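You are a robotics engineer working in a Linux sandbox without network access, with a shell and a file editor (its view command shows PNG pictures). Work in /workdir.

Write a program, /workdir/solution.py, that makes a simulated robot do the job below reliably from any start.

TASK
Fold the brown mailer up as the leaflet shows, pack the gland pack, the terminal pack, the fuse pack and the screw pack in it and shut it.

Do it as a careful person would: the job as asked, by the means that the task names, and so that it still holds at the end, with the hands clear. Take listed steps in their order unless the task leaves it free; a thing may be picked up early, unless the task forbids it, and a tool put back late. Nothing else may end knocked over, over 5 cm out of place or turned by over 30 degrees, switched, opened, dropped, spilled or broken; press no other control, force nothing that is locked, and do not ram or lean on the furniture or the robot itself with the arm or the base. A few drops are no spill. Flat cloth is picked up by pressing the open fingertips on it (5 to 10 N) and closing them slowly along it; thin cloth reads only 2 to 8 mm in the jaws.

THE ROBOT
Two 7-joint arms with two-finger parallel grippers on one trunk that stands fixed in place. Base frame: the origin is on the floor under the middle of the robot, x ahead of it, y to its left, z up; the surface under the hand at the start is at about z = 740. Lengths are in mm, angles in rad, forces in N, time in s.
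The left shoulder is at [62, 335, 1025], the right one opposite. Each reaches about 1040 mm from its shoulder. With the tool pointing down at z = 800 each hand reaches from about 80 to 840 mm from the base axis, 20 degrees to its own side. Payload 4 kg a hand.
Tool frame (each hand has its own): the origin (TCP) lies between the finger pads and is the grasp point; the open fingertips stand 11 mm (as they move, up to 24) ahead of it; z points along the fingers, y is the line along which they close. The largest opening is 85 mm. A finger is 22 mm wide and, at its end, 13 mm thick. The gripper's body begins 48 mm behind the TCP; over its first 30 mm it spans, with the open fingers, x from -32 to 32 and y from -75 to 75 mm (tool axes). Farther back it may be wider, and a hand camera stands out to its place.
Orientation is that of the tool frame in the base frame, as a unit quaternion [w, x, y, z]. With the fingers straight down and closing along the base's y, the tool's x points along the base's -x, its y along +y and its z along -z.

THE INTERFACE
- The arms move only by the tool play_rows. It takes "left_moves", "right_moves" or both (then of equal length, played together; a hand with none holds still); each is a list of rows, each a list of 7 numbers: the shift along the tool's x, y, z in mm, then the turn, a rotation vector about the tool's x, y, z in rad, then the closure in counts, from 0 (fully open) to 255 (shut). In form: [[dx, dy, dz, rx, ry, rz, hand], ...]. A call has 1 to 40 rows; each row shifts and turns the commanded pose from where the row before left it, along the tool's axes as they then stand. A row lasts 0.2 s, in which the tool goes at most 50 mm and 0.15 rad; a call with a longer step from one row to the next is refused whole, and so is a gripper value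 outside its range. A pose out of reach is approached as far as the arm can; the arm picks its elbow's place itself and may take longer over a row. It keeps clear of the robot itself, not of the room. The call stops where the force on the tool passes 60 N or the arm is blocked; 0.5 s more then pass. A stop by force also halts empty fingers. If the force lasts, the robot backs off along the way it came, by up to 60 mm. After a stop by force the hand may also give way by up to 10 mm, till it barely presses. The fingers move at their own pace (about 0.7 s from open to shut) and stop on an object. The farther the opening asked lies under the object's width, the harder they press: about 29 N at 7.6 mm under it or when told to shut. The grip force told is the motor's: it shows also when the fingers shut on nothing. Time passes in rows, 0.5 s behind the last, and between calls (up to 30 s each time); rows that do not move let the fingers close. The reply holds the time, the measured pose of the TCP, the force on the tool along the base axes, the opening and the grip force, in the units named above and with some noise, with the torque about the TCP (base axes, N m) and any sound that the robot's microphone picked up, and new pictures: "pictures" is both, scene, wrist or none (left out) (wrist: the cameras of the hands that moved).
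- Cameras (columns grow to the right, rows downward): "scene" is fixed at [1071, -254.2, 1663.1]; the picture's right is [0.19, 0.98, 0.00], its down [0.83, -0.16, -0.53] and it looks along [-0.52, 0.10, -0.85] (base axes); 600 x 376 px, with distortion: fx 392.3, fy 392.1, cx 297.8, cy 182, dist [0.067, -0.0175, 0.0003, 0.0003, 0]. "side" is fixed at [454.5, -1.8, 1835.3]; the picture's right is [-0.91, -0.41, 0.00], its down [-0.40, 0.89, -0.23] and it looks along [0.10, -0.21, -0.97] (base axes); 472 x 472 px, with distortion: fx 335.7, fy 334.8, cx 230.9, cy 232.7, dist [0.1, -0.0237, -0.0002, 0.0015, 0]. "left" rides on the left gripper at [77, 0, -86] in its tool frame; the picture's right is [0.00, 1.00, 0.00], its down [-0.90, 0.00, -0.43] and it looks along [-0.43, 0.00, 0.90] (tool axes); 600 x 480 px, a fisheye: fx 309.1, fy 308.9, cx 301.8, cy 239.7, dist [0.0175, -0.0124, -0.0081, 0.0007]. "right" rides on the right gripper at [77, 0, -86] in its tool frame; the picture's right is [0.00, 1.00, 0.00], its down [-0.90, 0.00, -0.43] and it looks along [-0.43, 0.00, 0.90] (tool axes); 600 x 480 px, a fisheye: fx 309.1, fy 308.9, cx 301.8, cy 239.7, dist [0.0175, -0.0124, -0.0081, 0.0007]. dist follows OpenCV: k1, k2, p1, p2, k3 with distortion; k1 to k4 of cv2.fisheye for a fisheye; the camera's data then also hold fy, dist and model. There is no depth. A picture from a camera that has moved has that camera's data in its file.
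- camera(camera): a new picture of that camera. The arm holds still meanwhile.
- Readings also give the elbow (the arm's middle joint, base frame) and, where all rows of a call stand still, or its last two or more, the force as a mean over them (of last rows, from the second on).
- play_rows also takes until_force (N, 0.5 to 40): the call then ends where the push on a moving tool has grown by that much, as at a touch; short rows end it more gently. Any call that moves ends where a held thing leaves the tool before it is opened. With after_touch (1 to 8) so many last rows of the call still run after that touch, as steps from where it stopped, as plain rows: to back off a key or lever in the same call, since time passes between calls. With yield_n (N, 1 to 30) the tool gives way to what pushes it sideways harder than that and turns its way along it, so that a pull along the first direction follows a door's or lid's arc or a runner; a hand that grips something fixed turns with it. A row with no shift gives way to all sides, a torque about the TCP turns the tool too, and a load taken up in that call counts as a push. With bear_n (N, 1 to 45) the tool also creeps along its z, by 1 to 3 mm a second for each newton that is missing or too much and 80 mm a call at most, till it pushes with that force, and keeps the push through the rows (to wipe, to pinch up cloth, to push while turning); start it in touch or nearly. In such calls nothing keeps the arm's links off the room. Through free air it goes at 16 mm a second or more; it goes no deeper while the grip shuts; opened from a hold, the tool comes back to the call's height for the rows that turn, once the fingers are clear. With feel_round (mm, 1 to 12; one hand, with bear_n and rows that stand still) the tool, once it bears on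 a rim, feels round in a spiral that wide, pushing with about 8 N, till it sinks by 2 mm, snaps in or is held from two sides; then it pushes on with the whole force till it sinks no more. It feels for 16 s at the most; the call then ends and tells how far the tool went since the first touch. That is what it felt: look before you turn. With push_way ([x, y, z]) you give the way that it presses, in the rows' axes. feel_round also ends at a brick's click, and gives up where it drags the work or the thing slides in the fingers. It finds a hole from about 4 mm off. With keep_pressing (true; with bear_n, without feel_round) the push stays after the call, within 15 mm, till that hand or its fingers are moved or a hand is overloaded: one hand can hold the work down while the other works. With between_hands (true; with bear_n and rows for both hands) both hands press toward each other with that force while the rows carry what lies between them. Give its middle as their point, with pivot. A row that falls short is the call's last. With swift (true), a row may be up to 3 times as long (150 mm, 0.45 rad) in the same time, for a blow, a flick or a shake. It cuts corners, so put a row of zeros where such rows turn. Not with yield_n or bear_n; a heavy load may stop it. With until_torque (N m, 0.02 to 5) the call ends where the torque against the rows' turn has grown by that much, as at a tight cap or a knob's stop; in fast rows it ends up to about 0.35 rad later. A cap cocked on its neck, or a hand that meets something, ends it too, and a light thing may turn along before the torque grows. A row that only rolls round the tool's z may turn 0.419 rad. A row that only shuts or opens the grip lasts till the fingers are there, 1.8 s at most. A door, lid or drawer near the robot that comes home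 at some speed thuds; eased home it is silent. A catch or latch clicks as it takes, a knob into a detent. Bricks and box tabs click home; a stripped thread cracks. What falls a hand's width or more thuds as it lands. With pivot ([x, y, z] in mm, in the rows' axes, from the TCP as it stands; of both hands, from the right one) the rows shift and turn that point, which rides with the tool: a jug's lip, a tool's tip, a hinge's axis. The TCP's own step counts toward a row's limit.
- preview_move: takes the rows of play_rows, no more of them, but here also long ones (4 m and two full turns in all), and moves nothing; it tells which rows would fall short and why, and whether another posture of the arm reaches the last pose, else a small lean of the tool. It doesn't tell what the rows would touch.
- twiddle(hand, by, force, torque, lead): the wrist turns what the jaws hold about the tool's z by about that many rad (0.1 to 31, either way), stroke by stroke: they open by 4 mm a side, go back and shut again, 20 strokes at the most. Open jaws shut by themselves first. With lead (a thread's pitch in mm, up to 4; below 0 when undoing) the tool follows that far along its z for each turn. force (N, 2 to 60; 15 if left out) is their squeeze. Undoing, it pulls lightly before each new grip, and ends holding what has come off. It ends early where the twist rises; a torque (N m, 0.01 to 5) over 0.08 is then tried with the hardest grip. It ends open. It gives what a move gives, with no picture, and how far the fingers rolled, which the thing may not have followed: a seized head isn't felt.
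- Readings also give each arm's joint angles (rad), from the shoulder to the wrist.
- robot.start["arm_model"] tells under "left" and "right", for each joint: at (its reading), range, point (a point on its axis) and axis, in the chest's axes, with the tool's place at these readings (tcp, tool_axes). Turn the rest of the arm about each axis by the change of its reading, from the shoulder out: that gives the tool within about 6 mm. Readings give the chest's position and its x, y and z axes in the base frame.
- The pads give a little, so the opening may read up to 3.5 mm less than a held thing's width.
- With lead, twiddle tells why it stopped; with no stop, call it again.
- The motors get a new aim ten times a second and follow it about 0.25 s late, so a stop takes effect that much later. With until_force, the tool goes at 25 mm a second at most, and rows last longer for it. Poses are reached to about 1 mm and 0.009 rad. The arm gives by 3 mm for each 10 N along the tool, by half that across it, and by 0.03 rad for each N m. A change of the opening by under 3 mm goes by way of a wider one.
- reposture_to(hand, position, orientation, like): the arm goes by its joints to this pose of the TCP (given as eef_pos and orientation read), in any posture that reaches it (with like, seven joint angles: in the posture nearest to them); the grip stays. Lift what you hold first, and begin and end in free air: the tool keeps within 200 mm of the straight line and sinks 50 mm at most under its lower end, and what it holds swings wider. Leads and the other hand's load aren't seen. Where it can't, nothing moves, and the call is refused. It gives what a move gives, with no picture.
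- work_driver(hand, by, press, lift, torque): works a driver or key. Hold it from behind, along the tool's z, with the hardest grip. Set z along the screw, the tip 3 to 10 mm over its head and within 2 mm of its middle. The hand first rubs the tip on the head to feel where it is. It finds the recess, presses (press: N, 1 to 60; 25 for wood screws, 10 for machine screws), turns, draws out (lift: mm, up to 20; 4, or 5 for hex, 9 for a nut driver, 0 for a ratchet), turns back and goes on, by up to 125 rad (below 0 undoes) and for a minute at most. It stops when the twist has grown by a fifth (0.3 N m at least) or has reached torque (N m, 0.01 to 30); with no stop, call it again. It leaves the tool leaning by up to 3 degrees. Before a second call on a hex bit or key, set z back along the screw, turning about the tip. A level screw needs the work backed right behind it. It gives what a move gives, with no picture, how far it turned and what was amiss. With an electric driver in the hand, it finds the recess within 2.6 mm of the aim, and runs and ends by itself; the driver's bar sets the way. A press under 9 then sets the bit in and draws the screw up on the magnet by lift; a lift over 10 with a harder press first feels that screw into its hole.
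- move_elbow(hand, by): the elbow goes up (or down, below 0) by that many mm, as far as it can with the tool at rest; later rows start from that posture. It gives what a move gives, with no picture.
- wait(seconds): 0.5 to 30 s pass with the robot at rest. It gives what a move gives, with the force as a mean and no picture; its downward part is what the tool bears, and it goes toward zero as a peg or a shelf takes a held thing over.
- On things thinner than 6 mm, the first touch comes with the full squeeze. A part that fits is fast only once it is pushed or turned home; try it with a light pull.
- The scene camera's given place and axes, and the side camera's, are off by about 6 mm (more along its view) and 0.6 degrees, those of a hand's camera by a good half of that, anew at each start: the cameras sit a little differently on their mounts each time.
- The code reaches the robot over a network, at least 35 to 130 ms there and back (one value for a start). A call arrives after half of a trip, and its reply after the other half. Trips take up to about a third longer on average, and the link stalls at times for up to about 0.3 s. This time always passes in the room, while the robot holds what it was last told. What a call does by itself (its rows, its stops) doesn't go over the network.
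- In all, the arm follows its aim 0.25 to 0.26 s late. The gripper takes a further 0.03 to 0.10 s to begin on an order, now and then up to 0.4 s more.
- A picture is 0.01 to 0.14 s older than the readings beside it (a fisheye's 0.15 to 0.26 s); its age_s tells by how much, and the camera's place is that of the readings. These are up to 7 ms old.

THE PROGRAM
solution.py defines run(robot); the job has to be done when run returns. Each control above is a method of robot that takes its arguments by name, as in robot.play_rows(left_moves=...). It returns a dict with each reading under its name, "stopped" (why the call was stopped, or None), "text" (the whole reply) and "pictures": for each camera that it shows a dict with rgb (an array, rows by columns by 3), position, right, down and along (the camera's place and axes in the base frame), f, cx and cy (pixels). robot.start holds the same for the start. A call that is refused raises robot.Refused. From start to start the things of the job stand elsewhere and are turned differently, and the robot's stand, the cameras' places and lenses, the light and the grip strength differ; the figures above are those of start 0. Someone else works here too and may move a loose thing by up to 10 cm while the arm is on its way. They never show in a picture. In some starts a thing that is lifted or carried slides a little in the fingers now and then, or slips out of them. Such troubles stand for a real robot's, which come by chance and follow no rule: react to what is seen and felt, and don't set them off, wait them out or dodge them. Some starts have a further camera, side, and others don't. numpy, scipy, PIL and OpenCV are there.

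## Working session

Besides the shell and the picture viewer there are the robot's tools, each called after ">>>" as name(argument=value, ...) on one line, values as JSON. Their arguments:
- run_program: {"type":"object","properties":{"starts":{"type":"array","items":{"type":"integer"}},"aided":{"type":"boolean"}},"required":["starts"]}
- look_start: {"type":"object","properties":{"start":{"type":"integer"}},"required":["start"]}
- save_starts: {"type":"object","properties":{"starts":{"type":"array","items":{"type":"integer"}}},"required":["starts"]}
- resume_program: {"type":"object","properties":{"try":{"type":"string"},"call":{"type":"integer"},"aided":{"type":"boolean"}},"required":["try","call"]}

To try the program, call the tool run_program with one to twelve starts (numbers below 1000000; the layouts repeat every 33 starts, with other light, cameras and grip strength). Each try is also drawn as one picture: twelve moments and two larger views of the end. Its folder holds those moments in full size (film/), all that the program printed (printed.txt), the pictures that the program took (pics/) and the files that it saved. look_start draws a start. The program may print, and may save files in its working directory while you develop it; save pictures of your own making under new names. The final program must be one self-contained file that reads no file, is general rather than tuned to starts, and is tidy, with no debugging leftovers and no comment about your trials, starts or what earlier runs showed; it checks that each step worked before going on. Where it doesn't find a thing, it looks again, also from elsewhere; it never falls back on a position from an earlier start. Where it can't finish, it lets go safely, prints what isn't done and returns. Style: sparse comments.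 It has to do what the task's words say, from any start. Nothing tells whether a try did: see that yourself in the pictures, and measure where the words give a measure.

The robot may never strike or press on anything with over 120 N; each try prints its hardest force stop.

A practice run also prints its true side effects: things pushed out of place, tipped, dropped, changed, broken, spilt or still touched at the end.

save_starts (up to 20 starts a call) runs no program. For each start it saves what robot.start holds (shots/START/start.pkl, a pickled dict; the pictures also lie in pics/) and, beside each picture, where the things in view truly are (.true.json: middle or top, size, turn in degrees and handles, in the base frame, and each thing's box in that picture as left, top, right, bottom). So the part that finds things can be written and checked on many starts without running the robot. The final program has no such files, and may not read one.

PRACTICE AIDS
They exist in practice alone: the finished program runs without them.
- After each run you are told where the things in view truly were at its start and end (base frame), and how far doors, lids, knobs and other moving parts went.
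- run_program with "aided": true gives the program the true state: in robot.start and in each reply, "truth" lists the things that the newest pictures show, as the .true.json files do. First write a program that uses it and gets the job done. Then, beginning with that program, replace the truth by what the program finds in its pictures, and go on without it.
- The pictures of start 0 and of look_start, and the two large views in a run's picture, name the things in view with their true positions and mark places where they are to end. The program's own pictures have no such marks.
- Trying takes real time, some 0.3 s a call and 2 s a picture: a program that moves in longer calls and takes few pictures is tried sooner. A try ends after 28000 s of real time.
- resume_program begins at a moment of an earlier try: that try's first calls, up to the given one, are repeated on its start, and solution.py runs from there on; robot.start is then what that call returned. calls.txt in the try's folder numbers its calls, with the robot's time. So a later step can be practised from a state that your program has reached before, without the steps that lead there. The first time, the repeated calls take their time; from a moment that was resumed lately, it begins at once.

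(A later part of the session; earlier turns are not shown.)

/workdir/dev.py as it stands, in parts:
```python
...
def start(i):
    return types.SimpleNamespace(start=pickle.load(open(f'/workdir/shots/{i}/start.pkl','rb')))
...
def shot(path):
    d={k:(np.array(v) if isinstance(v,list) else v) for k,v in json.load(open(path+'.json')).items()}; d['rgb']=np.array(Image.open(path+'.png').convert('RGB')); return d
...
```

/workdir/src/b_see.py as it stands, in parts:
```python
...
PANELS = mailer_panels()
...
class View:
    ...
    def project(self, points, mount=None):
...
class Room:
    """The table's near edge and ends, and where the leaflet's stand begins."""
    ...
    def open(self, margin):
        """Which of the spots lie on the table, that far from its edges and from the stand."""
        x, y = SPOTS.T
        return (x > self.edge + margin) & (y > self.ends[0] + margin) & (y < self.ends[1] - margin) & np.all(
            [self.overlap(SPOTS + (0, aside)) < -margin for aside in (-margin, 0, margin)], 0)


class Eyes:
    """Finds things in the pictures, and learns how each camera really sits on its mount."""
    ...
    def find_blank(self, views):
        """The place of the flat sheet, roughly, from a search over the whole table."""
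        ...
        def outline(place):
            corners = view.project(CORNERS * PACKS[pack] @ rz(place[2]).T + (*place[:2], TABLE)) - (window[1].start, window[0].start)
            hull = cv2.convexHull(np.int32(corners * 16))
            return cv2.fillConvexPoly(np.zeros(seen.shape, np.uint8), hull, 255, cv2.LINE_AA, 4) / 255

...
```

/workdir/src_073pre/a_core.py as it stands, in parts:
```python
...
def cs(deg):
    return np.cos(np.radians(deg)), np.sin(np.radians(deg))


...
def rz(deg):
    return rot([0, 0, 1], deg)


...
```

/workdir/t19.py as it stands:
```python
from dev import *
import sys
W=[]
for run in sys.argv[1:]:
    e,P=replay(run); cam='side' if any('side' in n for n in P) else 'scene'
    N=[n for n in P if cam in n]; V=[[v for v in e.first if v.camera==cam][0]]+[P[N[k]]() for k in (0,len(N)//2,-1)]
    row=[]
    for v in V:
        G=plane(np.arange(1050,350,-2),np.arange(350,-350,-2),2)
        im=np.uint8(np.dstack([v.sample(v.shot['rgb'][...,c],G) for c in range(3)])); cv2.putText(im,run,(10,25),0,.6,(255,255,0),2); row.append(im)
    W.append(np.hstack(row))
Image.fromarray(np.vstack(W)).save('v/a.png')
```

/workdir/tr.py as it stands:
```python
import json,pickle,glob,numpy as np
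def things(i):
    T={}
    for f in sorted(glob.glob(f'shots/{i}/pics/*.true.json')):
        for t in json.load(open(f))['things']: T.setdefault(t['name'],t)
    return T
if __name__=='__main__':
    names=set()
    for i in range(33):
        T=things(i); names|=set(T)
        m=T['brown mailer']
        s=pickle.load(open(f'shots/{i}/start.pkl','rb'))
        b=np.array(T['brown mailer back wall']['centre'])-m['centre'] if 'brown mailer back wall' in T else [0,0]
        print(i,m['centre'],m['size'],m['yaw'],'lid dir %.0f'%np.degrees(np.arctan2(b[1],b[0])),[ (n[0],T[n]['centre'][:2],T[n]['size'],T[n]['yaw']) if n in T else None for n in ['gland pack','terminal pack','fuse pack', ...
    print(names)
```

View /workdir/runs/073_start1/film.png

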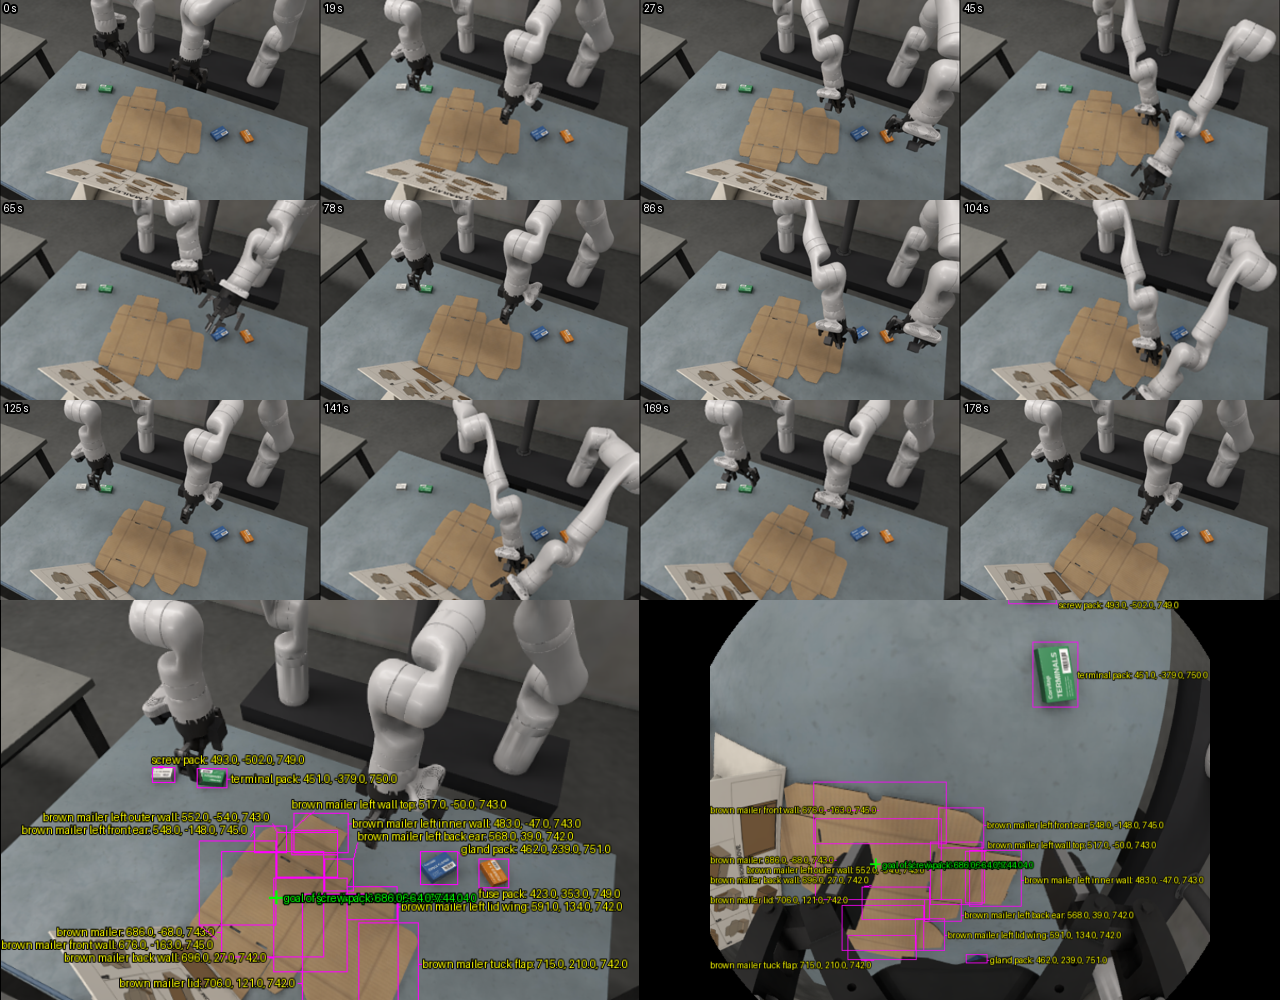

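```bash
cd /workdir && cat > t24.py <<'EOF'
from dev import *
out=[]
for i in range(33):
    st=start(i).start
    for c,p in st['pictures'].items():
        if c in('scene','side'): out.append((i,c,np.round(p['position'])))
for o in out:
    if o[2][0]>1000 or abs(o[2][1])>600: print(o,end='; ')
EOF
python3 t24.py; python3 -c "
from PIL import Image
a=[Image.open('runs/073_start1/film/'+f) for f in ('00_0s.png','03_45s.png')]; print(a[0].size)
w,h=a[0].size
o=Image.new('RGB',(1400,700))
for k,x in enumerate(a): o.paste(x.crop((0,int(h*.62),int(w*.66),h)).resize((1400,350),Image.BICUBIC),(0,350*k))
o.save('v/a.png')"
```

```text
(0, 'scene', array([1071., -254., 1663.])); (1, 'scene', array([1046.,  198., 1679.])); (3, 'scene', array([ 222., -960., 1546.])); (4, 'scene', array([1187., -413., 1452.])); (5, 'scene', array([ 433., -742., 1469.])); (6, 'scene', array([ 276.,  872., 1487.])); (8, 'scene', array([ 206., -682., 1439.])); (10, 'scene', array([1070.,    9., 1647.])); (11, 'scene', array([ 379.,  748., 1396.])); (12, 'scene', array([1042.,  160., 1642.])); (13, 'scene', array([ 991.,  672., 1439.])); (14, 'scene', array([ 155., -695., 1376.])); (15, 'scene', array([    8., -1267.,  2037.])); (16, 'scene', array([ 986., -633., 1517.])); (17, 'scene', array([  293., -1034.,  1546.])); (18, 'scene', array([1172.,  -20., 1598.])); (20, 'scene', array([ 387.,  963., 1717.])); (21, 'scene', array([1146.,    1., 1600.])); (23, 'scene', array([1353.,   44., 1846.])); (24, 'scene', array([  38., 1318., 1905.])); (25, 'scene', array([  380., -1149.,  1548.])); (26, 'scene', array([ 399., -635., 1570.])); (27, 'scene', array([  178., -1027.,  1575.])); (28, 'scene', array([  313., -1130.,  1729.])); (29, 'scene', array([ 774., -646., 1635.])); (31, 'scene', array([ 269.,  766.,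 1364.])); (640, 400)
```

View /workdir/v/a.png

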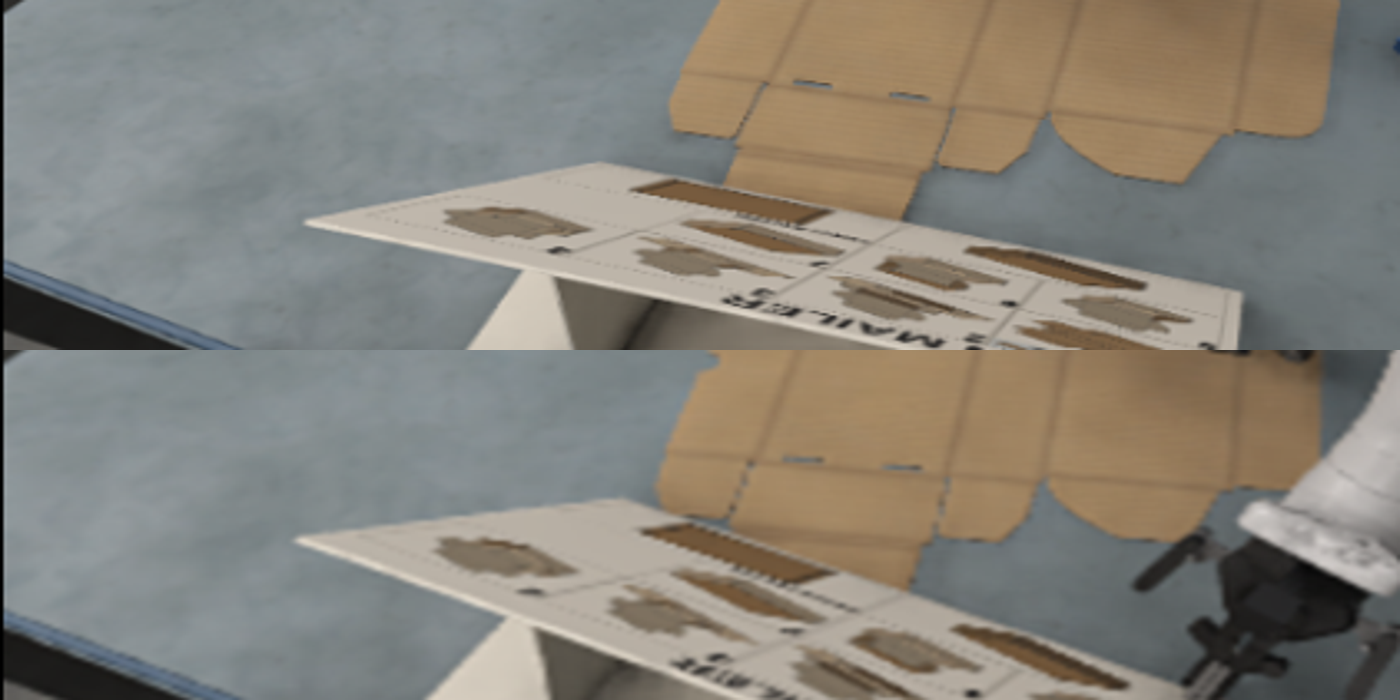

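```bash
cd /workdir && cat > t24.py <<'EOF'
from dev import *
W=[]
for i in (23,4,13,16,18,29):
    e=Eyes(start(i)); v=[v for v in e.first if v.camera=='scene'][0]
    room=Room(e.first,e.find_blank(e.first)); 
    c=v.project(np.array([900,0 if i!=23 else -140,780.])); im=v.shot['rgb']; x,y=np.int32(c)
    x=np.clip(x,150,im.shape[1]-150); y=np.clip(y,90,im.shape[0]-90)
    W.append(cv2.resize(im[y-90:y+90,x-150:x+150],(750,450),interpolation=cv2.INTER_CUBIC))
Image.fromarray(np.vstack([np.hstack(W[k:k+2]) for k in (0,2,4)])).save('v/a.png')
EOF
python3 t24.py
```

```text
(no output)
```

View /workdir/v/a.png

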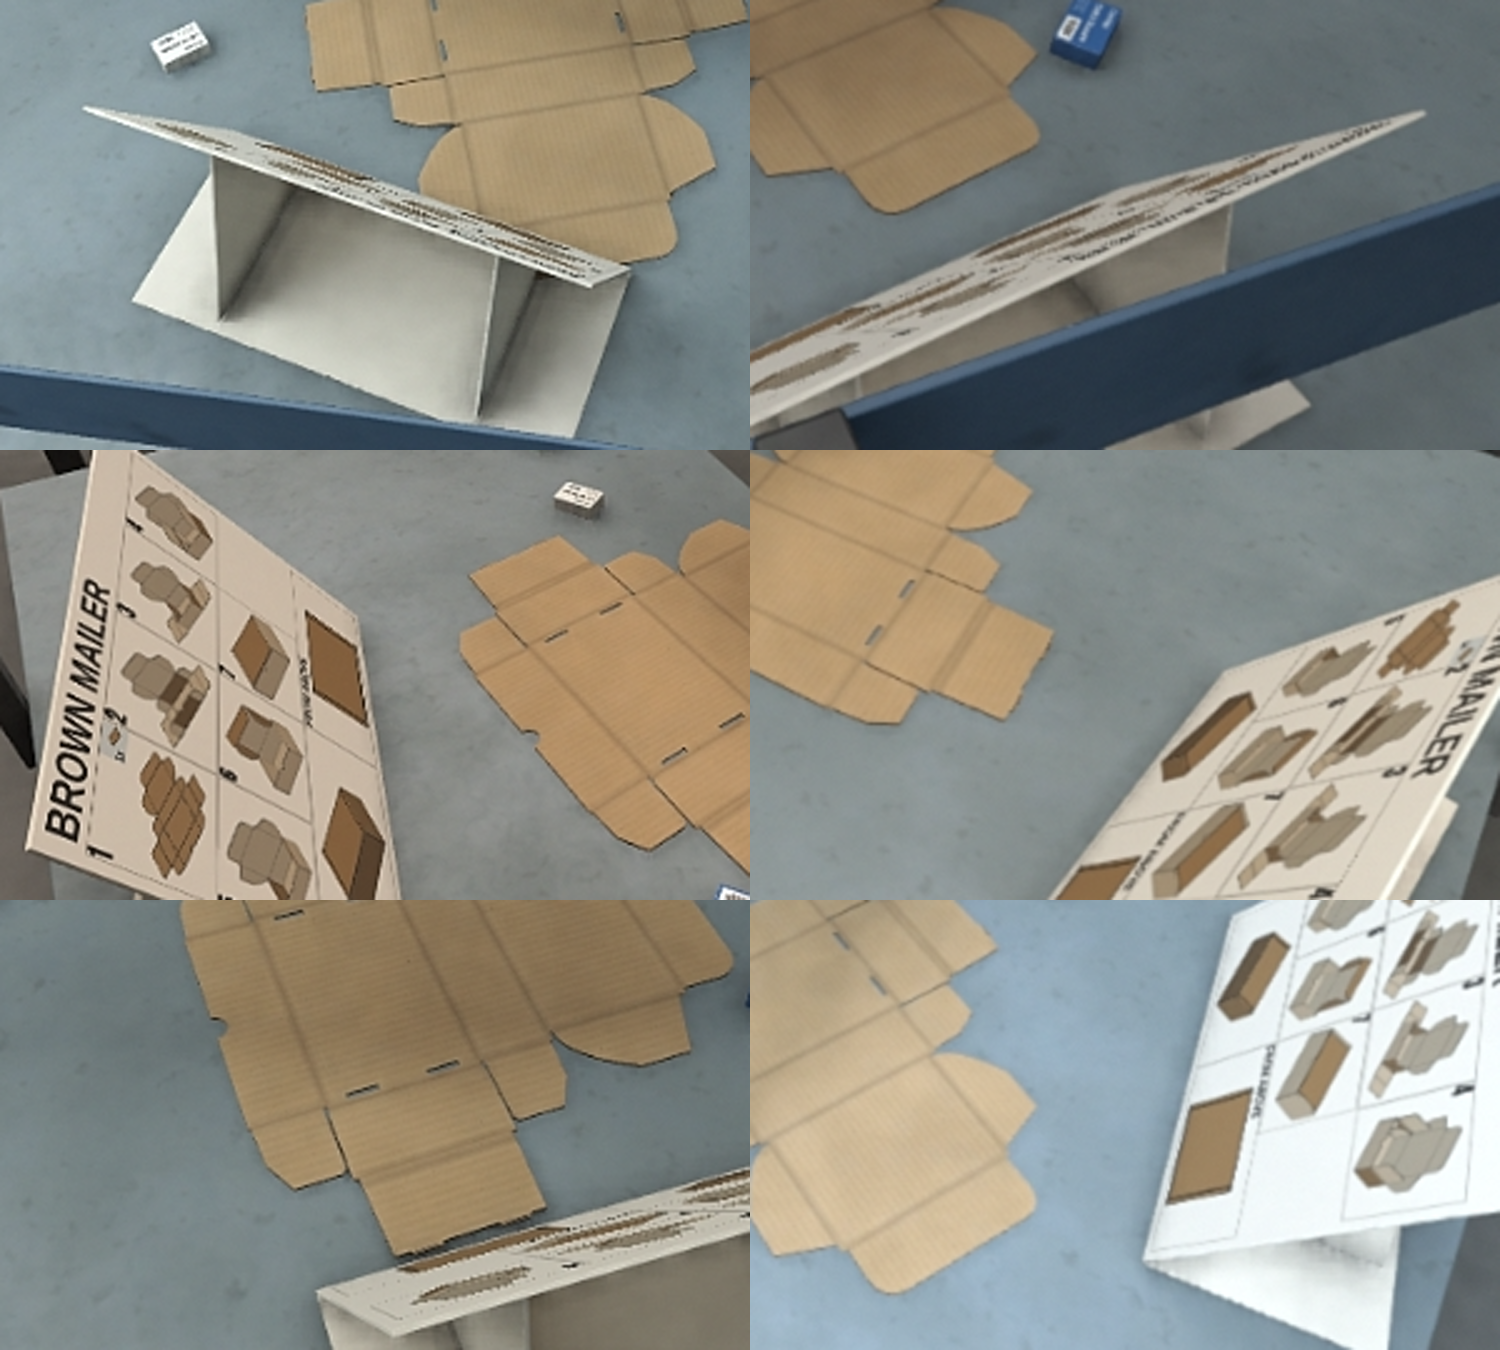

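```bash
cd /workdir && cat tr.py; python3 - <<'EOF'
from tr import things
import mujoco; print(mujoco.__version__)
for i in (1,2,6,17,18,23,27,28,30,4):
    T=things(i); T=T if isinstance(T,dict) else {t['name']:t for t in T}
    print(i,[(k.replace('brown mailer ','').replace('right','r').replace('left','l'),t['centre'][2],t.get('now')) for k,t in T.items() if 'pack' not in k and 'centre' in t and (t['centre'][2]!=742 or abs(t.get('now',0))>.5 or 'tuck' in k or k.endswith('lid'))])
for i in range(33):
    T=things(i); T=T if isinstance(T,dict) else {t['name']:t for t in T}
    for k,t in T.items():
        if 'pack' not in k and 'mailer' not in k: print(i,t)
EOF
```

```text
import json,pickle,glob,numpy as np
def things(i):
    T={}
    for f in sorted(glob.glob(f'shots/{i}/pics/*.true.json')):
        for t in json.load(open(f))['things']: T.setdefault(t['name'],t)
    return T
if __name__=='__main__':
    names=set()
    for i in range(33):
        T=things(i); names|=set(T)
        m=T['brown mailer']
        s=pickle.load(open(f'shots/{i}/start.pkl','rb'))
        b=np.array(T['brown mailer back wall']['centre'])-m['centre'] if 'brown mailer back wall' in T else [0,0]
        print(i,m['centre'],m['size'],m['yaw'],'lid dir %.0f'%np.degrees(np.arctan2(b[1],b[0])),[ (n[0],T[n]['centre'][:2],T[n]['size'],T[n]['yaw']) if n in T else None for n in ['gland pack','terminal pack','fuse pack','screw pack']][:4], list(s['pictures']), s['chest position'])
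    print(names)
3.10.0
1 [('lid', 742.0, 0.0), ('tuck flap', 742.0, 0.0)]
2 [('brown mailer', 743.0, None), ('l back ear', 742.0, 1.0), ('l lid wing', 743.0, 0.7), ('l wall top', 741.0, 0.1), ('l outer wall', 741.0, 0.7), ('r front ear', 745.0, -0.2), ('back wall', 743.0, -0.0), ('lid', 744.0, 1.0), ('front wall', 743.0, 0.1), ('l front ear', 742.0, 0.8)]
6 [('brown mailer', 743.0, None), ('r outer wall', 742.0, 0.8), ('r front ear', 742.0, 0.9), ('r back ear', 742.0, 1.0), ('front wall', 743.0, 0.0), ('l front ear', 745.0, -0.4), ('r lid wing', 742.0, 1.1), ('back wall', 743.0, -0.1), ('l outer wall', 745.0, -0.7)]
17 [('l inner wall', 743.0, 0.1), ('l back ear', 743.0, -0.2), ('l wall top', 743.0, -0.1), ('r front ear', 742.0, 0.7), ('l outer wall', 743.0, -0.4), ('l lid wing', 745.0, 0.0)]
18 [('lid', 742.0, 0.0), ('tuck flap', 742.0, 0.0)]
23 [('r outer wall', 742.0, -0.6), ('l lid wing', 743.0, -0.0)]
27 [('brown mailer', 743.0, None), ('r outer wall', 744.0, -0.6), ('r wall top', 744.0, -0.0), ('r front ear', 743.0, -0.0), ('r inner wall', 743.0, -0.0), ('r back ear', 745.0, -0.0), ('back wall', 744.0, -0.0)]
28 [('brown mailer', 741.0, None), ('back wall', 742.0, 0.6)]
30 [('r inner wall', 743.0, -0.0), ('r wall top', 743.0, -0.0), ('r outer wall', 743.0, -0.1), ('r back ear', 743.0, -0.0)]
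4 [('brown mailer', 741.0, None), ('l back ear', 741.0, 0.0), ('l lid wing', 741.0, 0.0), ('l wall top', 741.0, 0.0), ('l outer wall', 741.0, 0.0), ('l inner wall', 741.0, 0.0), ('back wall', 741.0, -0.0), ('lid', 741.0, -0.0), ('r inner wall', 741.0, 0.0), ('l front ear', 741.0, -0.0), ('r wall top', 741.0, 0.0)]
```

```bash
cd /workdir && for d in runs/066_* runs/067_start17 runs/067_start6; do echo == $d; f=$(find $d -name log.txt); [ -z "$f" ] && f=$d/printed.txt; grep -E "^push|AGAIN|TROUBLE|ROOM|SEE" $f | cut -c1-120 | awk '!/^push/ || ($5!~/^\(-?[01]\./)' | head -24; done; python3 t19.py 066_start2 066_start6 066_start17 067_start17
```

```text
== runs/066_start17
SEE survey t18 (531.2 6.3 307.4) err (2.2 -1.7 0.4) n987 res1.71 u(0.4 0.4 0.1)  | true L=2
ROOM 295 [-650  655] 770 40.0
SEE near t48 (489.5 31.5 308.6) err (4.5 6.5 0.6) n626 res2.21 u(0.3 0.3 0.1)  | true 
SEE survey t63 (507.0 25.7 309.7) err (-1.0 0.7 -0.3) n1030 res1.65 u(0.4 0.4 0.1)  | true 
ROOM 295 [-650  655] 745 39.0
SEE survey t126 (684.5 -16.7 323.1) err (-1.5 7.3 0.1) n902 res1.55 u(0.4 0.4 0.1)  | true lBE=1 lFE=1 lOW=1
ROOM 295 [-650  655] 880 36.0
== runs/066_start2
SEE survey t20 (554.9 -40.1 315.0) err (6.9 1.9 -0.0) n1135 res0.93 u(0.3 0.3 0.1)  | true L=1 lBE=1 lOW=1
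ROOM 250 [-595  705] 805 16.0
SEE near t31 (558.3 -35.6 316.2) err (8.3 0.4 0.2) n604 res0.59 u(0.4 0.3 0.1)  | true lBE=2 lOW=2
SEE survey t51 (520.4 -30.7 313.9) err (4.4 2.3 -0.1) n1169 res0.83 u(0.3 0.3 0.1)  | true L=1
ROOM 250 [-595  700] 770 5.0
SEE survey t112 (586.5 -63.6 311.4) err (4.5 1.4 -0.6) n1048 res0.63 u(0.3 0.3 0.1)  | true 
ROOM 250 [-595  705] 795 22.0
== runs/066_start6
SEE survey t20 (584.2 87.7 241.6) err (4.2 -2.3 -0.4) n1225 res0.75 u(0.2 0.2 0.1)  | true rBE=1 rLW=1
ROOM 345 [-550  700] 845 29.0
SEE near t87 (575.5 60.3 252.3) err (-2.5 2.3 0.3) n645 res1.45 u(0.3 0.3 0.1)  | true 
SEE survey t109 (551.4 72.5 249.1) err (0.4 0.5 0.1) n1323 res1.40 u(0.2 0.3 0.1)  | true 
ROOM 345 [-545  700] 805 44.0
TROUBLE in test2 stopped in row 14 (right hand): the force on the tool passed its limit at 60 N (the readings are from a
== runs/067_start17
SEE glance t10 (542.2 10.7 307.1) err (-2.8 6.7 0.1) n841 res0.95 u(0.3 0.3 0.1)  | true L=2
SEE glance t15 (533.7 13.6 307.6) err (-4.3 7.6 -0.4) n626 res0.87 u(0.4 0.4 0.1)  | true 
push -21 at -23 (-6.7 -1.9 6.1) (4.9 9.2 36.5) ([543.0, 12.0, 742.0], -48.0)
TROUBLE in test stopped in row 4 (left hand): the force on the tool passed its limit at 60 N (the readings are from afte
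== runs/067_start6
SEE glance t11 (592.8 98.4 239.2) err (-0.2 1.4 0.2) n815 res1.17 u(0.3 0.3 0.1)  | true rBE=1
SEE glance t16 (587.0 93.1 239.9) err (-1.0 1.1 0.9) n671 res1.31 u(0.4 0.4 0.1)  | true 
push -21 at -22 (-5.3 2.0 2.0) (1.9 -2.1 31.9) ([592.0, 83.0, 742.0], -125.0)
push -9 at -14 (-11.7 2.8 3.5) (1.4 -6.1 32.8) ([599.0, 82.0, 742.0], -125.0)
push 2 at -1 (-10.1 3.0 4.4) (-2.0 -8.4 37.1) ([610.0, 81.0, 742.0], -125.0)
TROUBLE in test stopped in row 3 (right hand): the force on the tool passed its limit at 60 N (the readings are from aft
```

View /workdir/v/a.png

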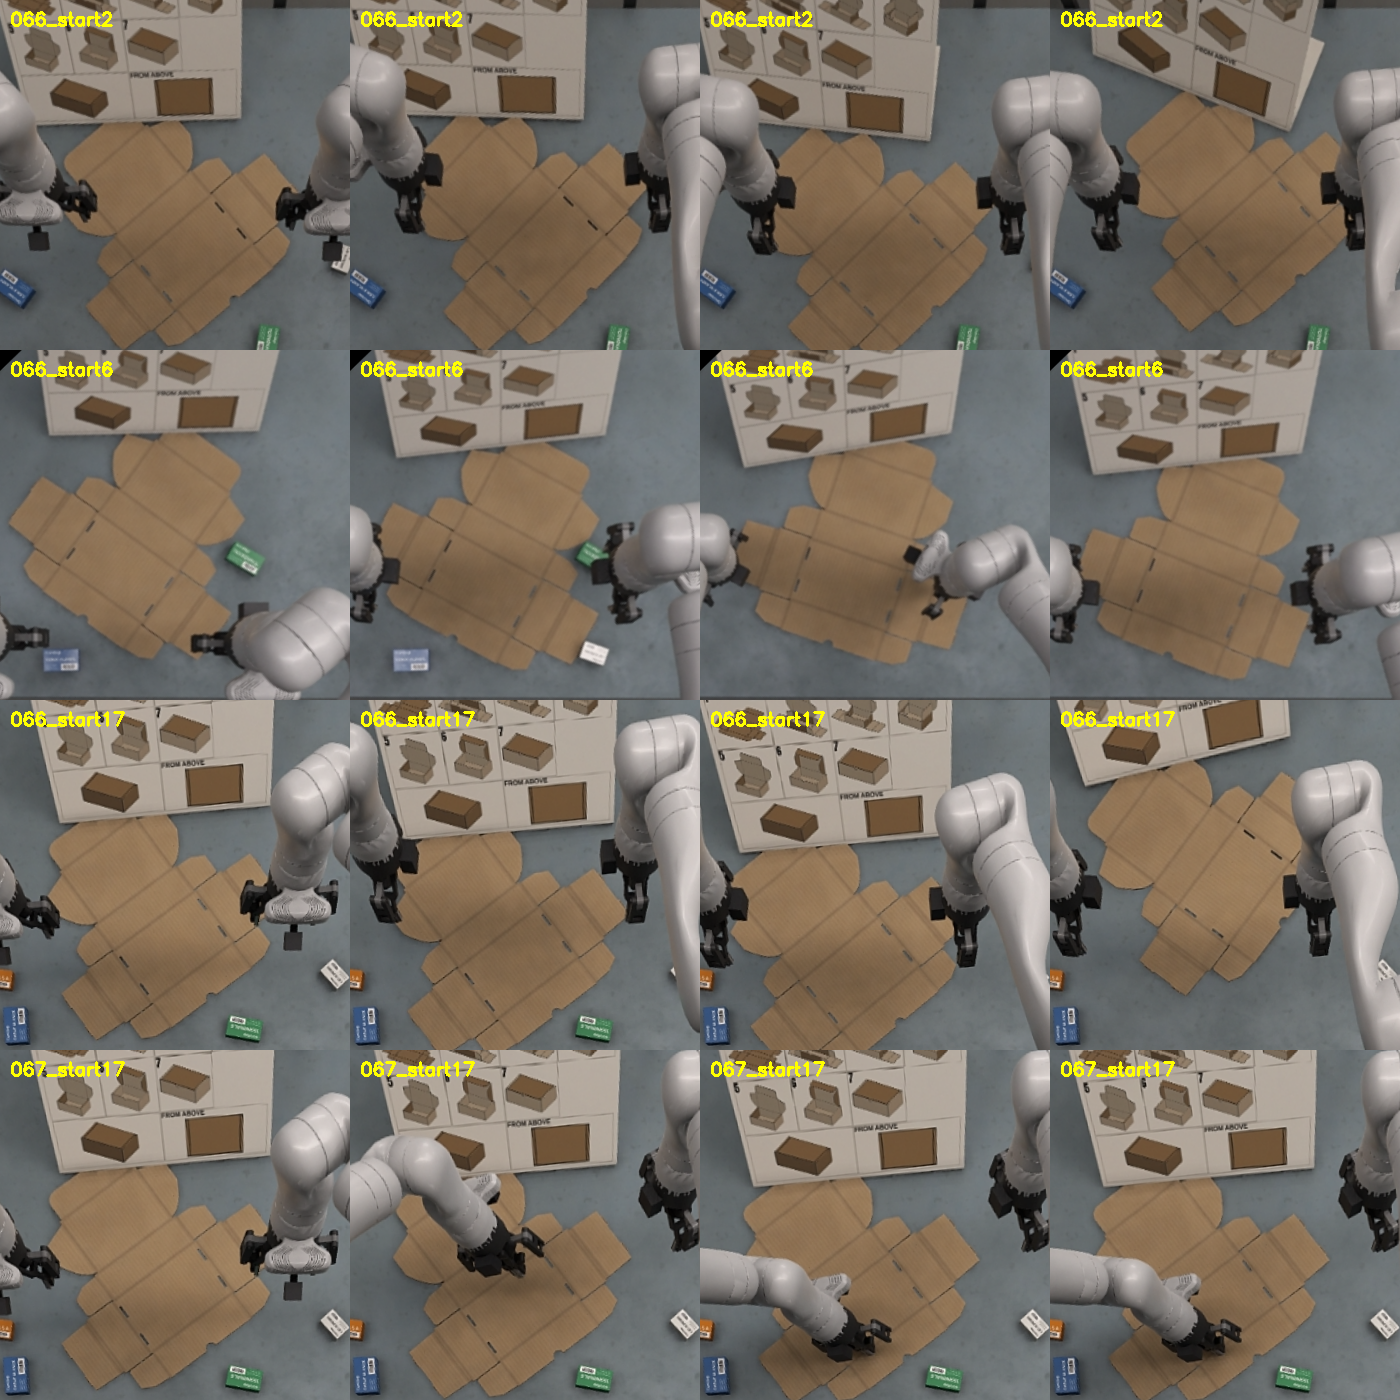

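```bash
mkdir -p /workdir/lm && cd /workdir && cat > lm/model.py <<'EOF'
import sys; sys.path.insert(0,'/workdir')
from dev import *
import mujoco
LAY={2:((806,82,0),(541,-36,310)),6:((875,70,2),(611,115,234)),17:((815,15,8),(562,-2,307)),1:((765,-20,10),(579,-134,13)),27:((790,-90,2),(547,-57,270)),28:((803,5,10),(580,-213,248)),30:((852,-34,-5),(580,-104,253)),23:((752,-120,-14),(520,-58,289))}
def build(lay,mesh='all',tau=.005,imp='.95 .99 .001',dt=.002,multi='enable',imprat=10,noslip=0,arm=1e-5,tb=3,tf=3,z0=0,mass=.8,cone='elliptic'):
    l,b=LAY[lay]; assets=[]
    def body(name):
        par,pt,(du,dv),o=PANELS[name]; nm=str(name).replace(' ','').replace("'",'').replace('(','').replace(')','').replace(',','_')
        o=np.array(o,float); hull=cv2.convexHull(np.float32(o))[:,0]; area=cv2.contourArea(hull)*1e-6
        rect=name in('base','back','lid') or name[0] in('outer','top') or mesh=='few' and name[0]!='wing'
        if rect and mesh!='every':
            lo,hi=o.min(0),o.max(0); g='<geom name="%s" type="box" pos="%f %f .0015" size="%f %f .0015" mass="%f" class="card"/>'%(nm,*(lo+hi)/2e3,*(hi-lo)/2e3,area*.45)
        else:
            assets.append('<mesh name="%s" vertex="%s"/>'%(nm,' '.join('%f %f %f'%(x/1e3,y/1e3,z) for x,y in hull for z in(0,.003)))); g='<geom name="%s" type="mesh" mesh="%s" mass="%f" class="card"/>'%(nm,nm,area*.45)
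        j='<freejoint/>' if par is None else '<joint name="%s" pos="%f %f .0015" axis="%f %f 0" stiffness="%f" damping=".002" armature="%g"/>'%(nm,pt[0]/1e3,pt[1]/1e3,dv,-du,1.3*np.ptp(o@(dv,du))/200,arm)
        at='pos="%f %f 0" euler="0 0 %f"'%(b[0]/1e3,b[1]/1e3,b[2]) if par is None else ''
        return '<body name="%s" %s>%s%s%s</body>'%(nm,at,j,g,''.join(body(n) for n,p in PANELS.items() if p[0]==name))
    sheet=body('base'); c,s=cs(55); L=.32
    xml=f'''<mujoco><option timestep="{dt}" cone="{cone}" impratio="{imprat}" noslip_iterations="{noslip}" integrator="implicitfast"><flag multiccd="{multi}"/></option>
<default><geom solref="{tau} 1" solimp="{imp}" friction=".3"/><default class="card"><geom contype="2" conaffinity="1" friction=".4" priority="1"/></default></default><asset>{''.join(assets)}</asset>
<worldbody><geom name="table" type="plane" size="2 2 .1"/>{sheet}
<body name="leaf" pos="{l[0]/1e3} {l[1]/1e3} 0" euler="0 0 {l[2]}"><freejoint/><geom name="plate" type="box" pos=".095 0 {tb/2e3}" size=".095 .21 {tb/2e3}" mass="{mass*.6}"/>
<geom name="face" type="box" pos="{L/2*c+tf/2e3*s} 0 {L/2*s+tf/2e3*c+z0/1e3}" euler="0 -55 0" size="{L/2} .21 {tf/2e3}" mass="{mass*.4}"/></body></worldbody></mujoco>'''
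    m=mujoco.MjModel.from_xml_string(xml); return m,mujoco.MjData(m)
def pose(d,n):
    b=d.body(n); R=b.xmat.reshape(3,3); return np.r_[b.xpos*1e3,np.degrees(np.arctan2(R[1,0],R[0,0]))]
def contacts(m,d):
    out={}
    for i,c in enumerate(d.contact):
        n=m.geom(c.geom1).name,m.geom(c.geom2).name
        if 'table' in n: continue
        f=np.zeros(6); mujoco.mj_contactForce(m,d,i,f); out.setdefault('/'.join(n),[]).append('%.0fN@%.1f z%.1f'%(f[0],c.dist*1e3,c.frame[2]))
    return out
def depth(d):
    l,b=pose(d,'leaf'),pose(d,'base'); r=(outline(b[[0,1,3]])-l[:2])@rz(l[3])[:2,:2]; r=r[abs(r[:,1])<210]; return r[:,0].max() if len(r) else -99
if __name__=='__main__':
  for kw in (dict(),dict(mesh='few'),dict(mesh='every',multi='disable')):
    print(kw)
    for lay in LAY:
        m,d=build(lay,**kw); mujoco.mj_forward(m,d); d0=depth(d); mujoco.mj_step(m,d,1000); a=pose(d,'base'); mujoco.mj_step(m,d,2500)
        print(lay,'depth %.0f>%.0f'%(d0,depth(d)),'z %.1f leaf z %.1f'%(a[2],pose(d,'leaf')[2]),'drift',(pose(d,'base')-a)[[0,1,3]]/5,{k:v[:3] for k,v in contacts(m,d).items()})
EOF
python3 lm/model.py 2>&1 | cut -c1-260
```

```text
{}
2 depth 19>17 z 0.2 leaf z 2.9 drift [-0. -0.  0.] {'plate/tuck': ['2N@-0.2 z-1.0', '2N@-0.2 z-1.0'], 'face/tuck': ['0N@-0.0 z-1.0']}
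6 depth 26>23 z 0.1 leaf z 3.0 drift [-0.  0. -0.] {'plate/tuck': ['2N@-0.2 z-1.0', '2N@-0.2 z-1.0'], 'plate/wing_-1': ['0N@-0.0 z-1.0'], 'face/wing_-1': ['0N@-0.0 z-1.0', '0N@-0.0 z-1.0']}
17 depth 51>47 z 0.2 leaf z 3.2 drift [-0. -0.  0.] {'plate/tuck': ['5N@-0.3 z-1.0'], 'plate/wing_1': ['0N@-0.0 z-1.0']}
1 depth 36>35 z 0.0 leaf z 3.1 drift [-0.01  0.01 -0.  ] {'plate/inner_1': ['2N@-0.3 z-1.0', '2N@-0.3 z-1.0']}
27 depth 68>66 z 0.0 leaf z 4.0 drift [-0. -0.  0.] {'plate/tuck': ['3N@-0.2 z-1.0', '3N@-0.2 z-1.0']}
28 depth 10>10 z 0.0 leaf z 2.9 drift [-0.  0. -0.] {'plate/wing_-1': ['2N@-0.1 z-1.0', '2N@-0.1 z-1.0'], 'face/wing_-1': ['1N@-0.1 z-1.0', '1N@-0.1 z-1.0']}
30 depth 51>50 z 0.2 leaf z 3.3 drift [-0.02  0.01 -0.  ] {'plate/tuck': ['2N@-0.2 z-1.0', '4N@-0.2 z-1.0']}
23 depth 57>53 z 2.4 leaf z 6.9 drift [ 0.81 -0.56 -0.03] {'lid/plate': ['308N@-2.8 z-1.0', '381N@-2.8 z-1.0', '182N@-1.6 z-1.0'], 'lid/face': ['530N@-3.3 z1.0', '466N@-3.3 z1.0'], 'plate/tuck': ['186N@-2.8 z1.0', '165N@-2.8 z1.0'], 'face/tuck': ['186N@-3.4 z-
{'mesh': 'few'}
2 depth 19>15 z 0.1 leaf z 2.8 drift [-0. -0.  0.] {'tuck/plate': ['0N@-0.0 z1.0', '3N@-0.3 z1.0'], 'tuck/face': ['1N@-0.1 z1.0']}
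6 depth 26>25 z 0.1 leaf z 3.0 drift [-0.  0. -0.] {'tuck/plate': ['4N@-0.3 z1.0'], 'plate/wing_-1': ['1N@-0.1 z-1.0'], 'face/wing_-1': ['0N@-0.0 z-1.0', '0N@-0.0 z-1.0']}
17 depth 51>-195 z -0.1 leaf z -0.0 drift [-44.64  10.5   -6.47] {}
1 depth 36>35 z 0.0 leaf z 3.0 drift [-0. -0. -0.] {'inner_1/plate': ['3N@-0.3 z1.0', '2N@-0.2 z1.0']}
27 depth 68>68 z 0.0 leaf z 3.8 drift [-0.  0. -0.] {'tuck/plate': ['4N@-0.3 z1.0', '2N@-0.2 z1.0']}
28 depth 10>10 z 0.0 leaf z 2.9 drift [-0.  0.  0.] {'plate/wing_-1': ['2N@-0.1 z-1.0'], 'face/wing_-1': ['1N@-0.1 z-1.0', '1N@-0.1 z-1.0']}
30 depth 51>47 z 0.1 leaf z 3.2 drift [-0.  0. -0.] {'tuck/plate': ['1N@-0.0 z1.0', '5N@-0.3 z1.0']}
23 depth 57>54 z 2.4 leaf z 8.8 drift [-0.61 -0.13 -0.05] {'lid/plate': ['469N@-2.8 z-1.0', '376N@-2.8 z-1.0', '171N@-1.0 z-1.0'], 'lid/face': ['389N@-3.4 z1.0', '471N@-3.4 z1.0'], 'tuck/plate': ['162N@-2.8 z-1.0', '182N@-3.1 z-1.0', '89N@-1.3 z-1.0'], 'tuck/f
{'mesh': 'every', 'multi': 'disable'}
2 depth 19>18 z 0.1 leaf z 2.8 drift [-0. -0.  0.] {'plate/tuck': ['3N@-0.2 z-1.0'], 'face/tuck': ['1N@-0.1 z-1.0']}
6 depth 26>25 z 0.1 leaf z 3.0 drift [-0.  0. -0.] {'plate/tuck': ['3N@-0.2 z-1.0'], 'face/tuck': ['0N@-0.0 z-1.0'], 'plate/wing_-1': ['1N@-0.1 z-1.0'], 'face/wing_-1': ['0N@-0.0 z-1.0']}
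17 depth 51>50 z 0.2 leaf z 3.2 drift [-0. -0.  0.] {'plate/tuck': ['5N@-0.3 z-1.0'], 'plate/wing_1': ['0N@-0.0 z-1.0']}
1 depth 36>35 z 0.0 leaf z 2.9 drift [ 0.01 -0.07  0.  ] {'plate/inner_1': ['4N@-0.4 z-1.0'], 'face/inner_1': ['1N@-0.1 z-1.0']}
27 depth 68>213 z 0.3 leaf z 39.2 drift [ 30.9  -17.67   3.07] {'plate/lid': ['7N@-2.5 z-1.0'], 'plate/tuck': ['77N@-3.7 z1.0'], 'plate/wing_1': ['74N@-0.5 z-1.0'], 'plate/wing_-1': ['0N@-0.8 z-1.0']}
28 depth 10>10 z 0.0 leaf z 2.9 drift [-0. -0. -0.] {'plate/wing_-1': ['3N@-0.2 z-1.0'], 'face/wing_-1': ['2N@-0.1 z-1.0']}
30 depth 51>49 z 0.2 leaf z 3.1 drift [-0.  0. -0.] {'plate/tuck': ['5N@-0.4 z-1.0'], 'face/tuck': ['0N@-0.0 z-1.0']}
23 depth 57>57 z 0.2 leaf z 3.4 drift [-0. -0.  0.] {'plate/tuck': ['5N@-0.3 z-1.0'], 'plate/wing_1': ['1N@-0.1 z-1.0']}
```

```bash
cd /workdir && nproc && sed -i 's/mass=.8,cone/mass=.8,up=0,cone/; s/at=.pos="%f %f 0" euler="0 0 %f".%(b\[0\]\/1e3,b\[1\]\/1e3,b\[2\])/at='"'"'pos="%f %f %f" euler="0 0 %f"'"'"'%(b[0]\/1e3,b[1]\/1e3,up\/1e3,b[2])/' lm/model.py && cat > lm/a.py <<'EOF'
from model import *
for kw in [dict(mesh=me,up=up,tb=tb,z0=z0) for me in ('few','all') for up,tb,z0 in ((1,3,0),(1,2,0),(1,3,1.5),(.5,1.5,0),(1.5,3,3))]:
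    print(kw)
    row=[]
    for lay in LAY:
        m,d=build(lay,**kw); mujoco.mj_forward(m,d); d0=depth(d); mujoco.mj_step(m,d,1000); a=pose(d,'base'); mujoco.mj_step(m,d,1500)
        N=sum(float(x.split('N')[0]) for v in contacts(m,d).values() for x in v)
        row.append('%d:d%.0f z%.1f/%.1f v%.1f N%.0f'%(lay,depth(d),a[2],pose(d,'leaf')[2],np.linalg.norm((pose(d,'base')-a)[:2])/3,N))
    print('   ',' | '.join(row))
EOF
cd lm && python3 a.py 2>&1 | cut -c1-300
```

```text
2
{'mesh': 'few', 'up': 1, 'tb': 3, 'z0': 0}
    2:d18 z3.2/5.6 v0.1 N773 | 6:d25 z2.4/4.4 v0.0 N763 | 17:d43 z0.1/3.1 v2.1 N5 | 1:d36 z0.3/1.6 v0.0 N556 | 27:d67 z0.4/7.4 v0.2 N2525 | 28:d10 z0.0/2.9 v0.0 N4 | 30:d50 z1.7/3.2 v0.0 N831 | 23:d55 z2.5/8.8 v0.6 N2781
{'mesh': 'few', 'up': 1, 'tb': 2, 'z0': 0}
    2:d18 z2.2/4.5 v0.1 N647 | 6:d25 z1.7/3.8 v0.0 N636 | 17:d50 z0.7/2.9 v0.5 N3080 | 1:d36 z0.2/1.7 v0.0 N465 | 27:d67 z0.2/3.8 v0.9 N1974 | 28:d10 z0.0/2.9 v0.0 N4 | 30:d50 z0.7/1.8 v0.0 N642 | 23:d56 z1.8/6.6 v0.2 N2973
{'mesh': 'few', 'up': 1, 'tb': 3, 'z0': 1.5}
    2:d18 z2.0/3.1 v0.0 N584 | 6:d22 z1.8/2.7 v0.0 N575 | 17:d51 z0.6/2.3 v0.3 N2780 | 1:d36 z0.2/0.4 v0.0 N418 | 27:d68 z0.2/2.9 v0.8 N1761 | 28:d8 z0.0/2.9 v0.0 N3 | 30:d50 z0.7/0.5 v0.0 N578 | 23:d57 z1.6/4.9 v0.1 N2674
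{'mesh': 'few', 'up': 0.5, 'tb': 1.5, 'z0': 0}
    2:d18 z1.7/4.0 v0.0 N584 | 6:d25 z1.5/3.5 v0.0 N572 | 17:d51 z0.4/2.9 v0.4 N2294 | 1:d36 z0.2/1.7 v0.0 N418 | 27:d68 z0.2/4.1 v0.7 N1772 | 28:d10 z0.0/2.9 v0.0 N4 | 30:d50 z0.6/1.8 v0.0 N578 | 23:d57 z1.4/5.6 v0.1 N2081
{'mesh': 'few', 'up': 1.5, 'tb': 3, 'z0': 3}
    2:d18 z1.2/0.7 v0.0 N391 | 6:d22 z1.2/0.6 v1.8 N390 | 17:d51 z0.3/0.0 v0.2 N1859 | 1:d36 z0.1/-0.0 v0.0 N276 | 27:d68 z0.2/0.8 v0.3 N1118 | 28:d-3 z0.9/-0.0 v3.1 N0 | 30:d50 z0.5/-0.0 v0.0 N381 | 23:d57 z1.0/1.8 v0.1 N1388
{'mesh': 'all', 'up': 1, 'tb': 3, 'z0': 0}
    2:d14 z0.2/2.8 v0.0 N5 | 6:d25 z0.2/3.0 v0.0 N5 | 17:d47 z0.2/3.2 v0.0 N5 | 1:d35 z0.0/3.1 v0.0 N4 | 27:d64 z0.6/3.9 v0.1 N6 | 28:d10 z0.0/2.9 v0.0 N4 | 30:d50 z0.2/3.3 v0.0 N6 | 23:d54 z2.0/7.1 v1.0 N3542
{'mesh': 'all', 'up': 1, 'tb': 2, 'z0': 0}
    2:d17 z0.2/2.9 v0.0 N5 | 6:d25 z0.1/3.0 v0.0 N5 | 17:d48 z0.5/3.2 v2.1 N5 | 1:d35 z0.0/3.1 v0.0 N4 | 27:d66 z0.2/1.0 v0.7 N2076 | 28:d10 z0.0/2.9 v0.0 N4 | 30:d50 z0.2/3.2 v0.0 N6 | 23:d56 z1.7/5.8 v0.2 N2944
{'mesh': 'all', 'up': 1, 'tb': 3, 'z0': 1.5}
    2:d3 z0.1/2.5 v0.0 N4 | 6:d24 z0.1/3.0 v0.0 N5 | 17:d47 z0.4/8.2 v3.6 N1642 | 1:d35 z0.0/3.1 v0.0 N4 | 27:d67 z0.2/0.0 v0.6 N1734 | 28:d8 z0.0/2.9 v0.0 N4 | 30:d50 z0.2/3.2 v0.0 N6 | 23:d57 z1.5/4.0 v0.5 N2147
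{'mesh': 'all', 'up': 0.5, 'tb': 1.5, 'z0': 0}
    2:d18 z0.2/2.9 v0.0 N4 | 6:d25 z0.1/3.0 v0.0 N5 | 17:d47 z0.4/3.2 v2.6 N5 | 1:d35 z0.0/3.1 v0.0 N4 | 27:d67 z0.2/1.3 v0.7 N1860 | 28:d10 z0.0/2.9 v0.0 N6 | 30:d49 z0.2/3.3 v0.0 N4 | 23:d57 z1.3/4.7 v0.4 N2648
{'mesh': 'all', 'up': 1.5, 'tb': 3, 'z0': 3}
    2:d10 z0.2/-0.0 v4.3 N13 | 6:d13 z0.6/-0.0 v5.1 N15 | 17:d50 z0.5/-0.0 v0.2 N1808 | 1:d-2 z0.3/-0.0 v10.7 N0 | 27:d68 z0.2/0.9 v0.3 N1124 | 28:d-3 z0.6/-0.0 v3.1 N0 | 30:d4 z1.2/-0.1 v11.6 N469 | 23:d57 z0.9/1.3 v0.1 N1780
```

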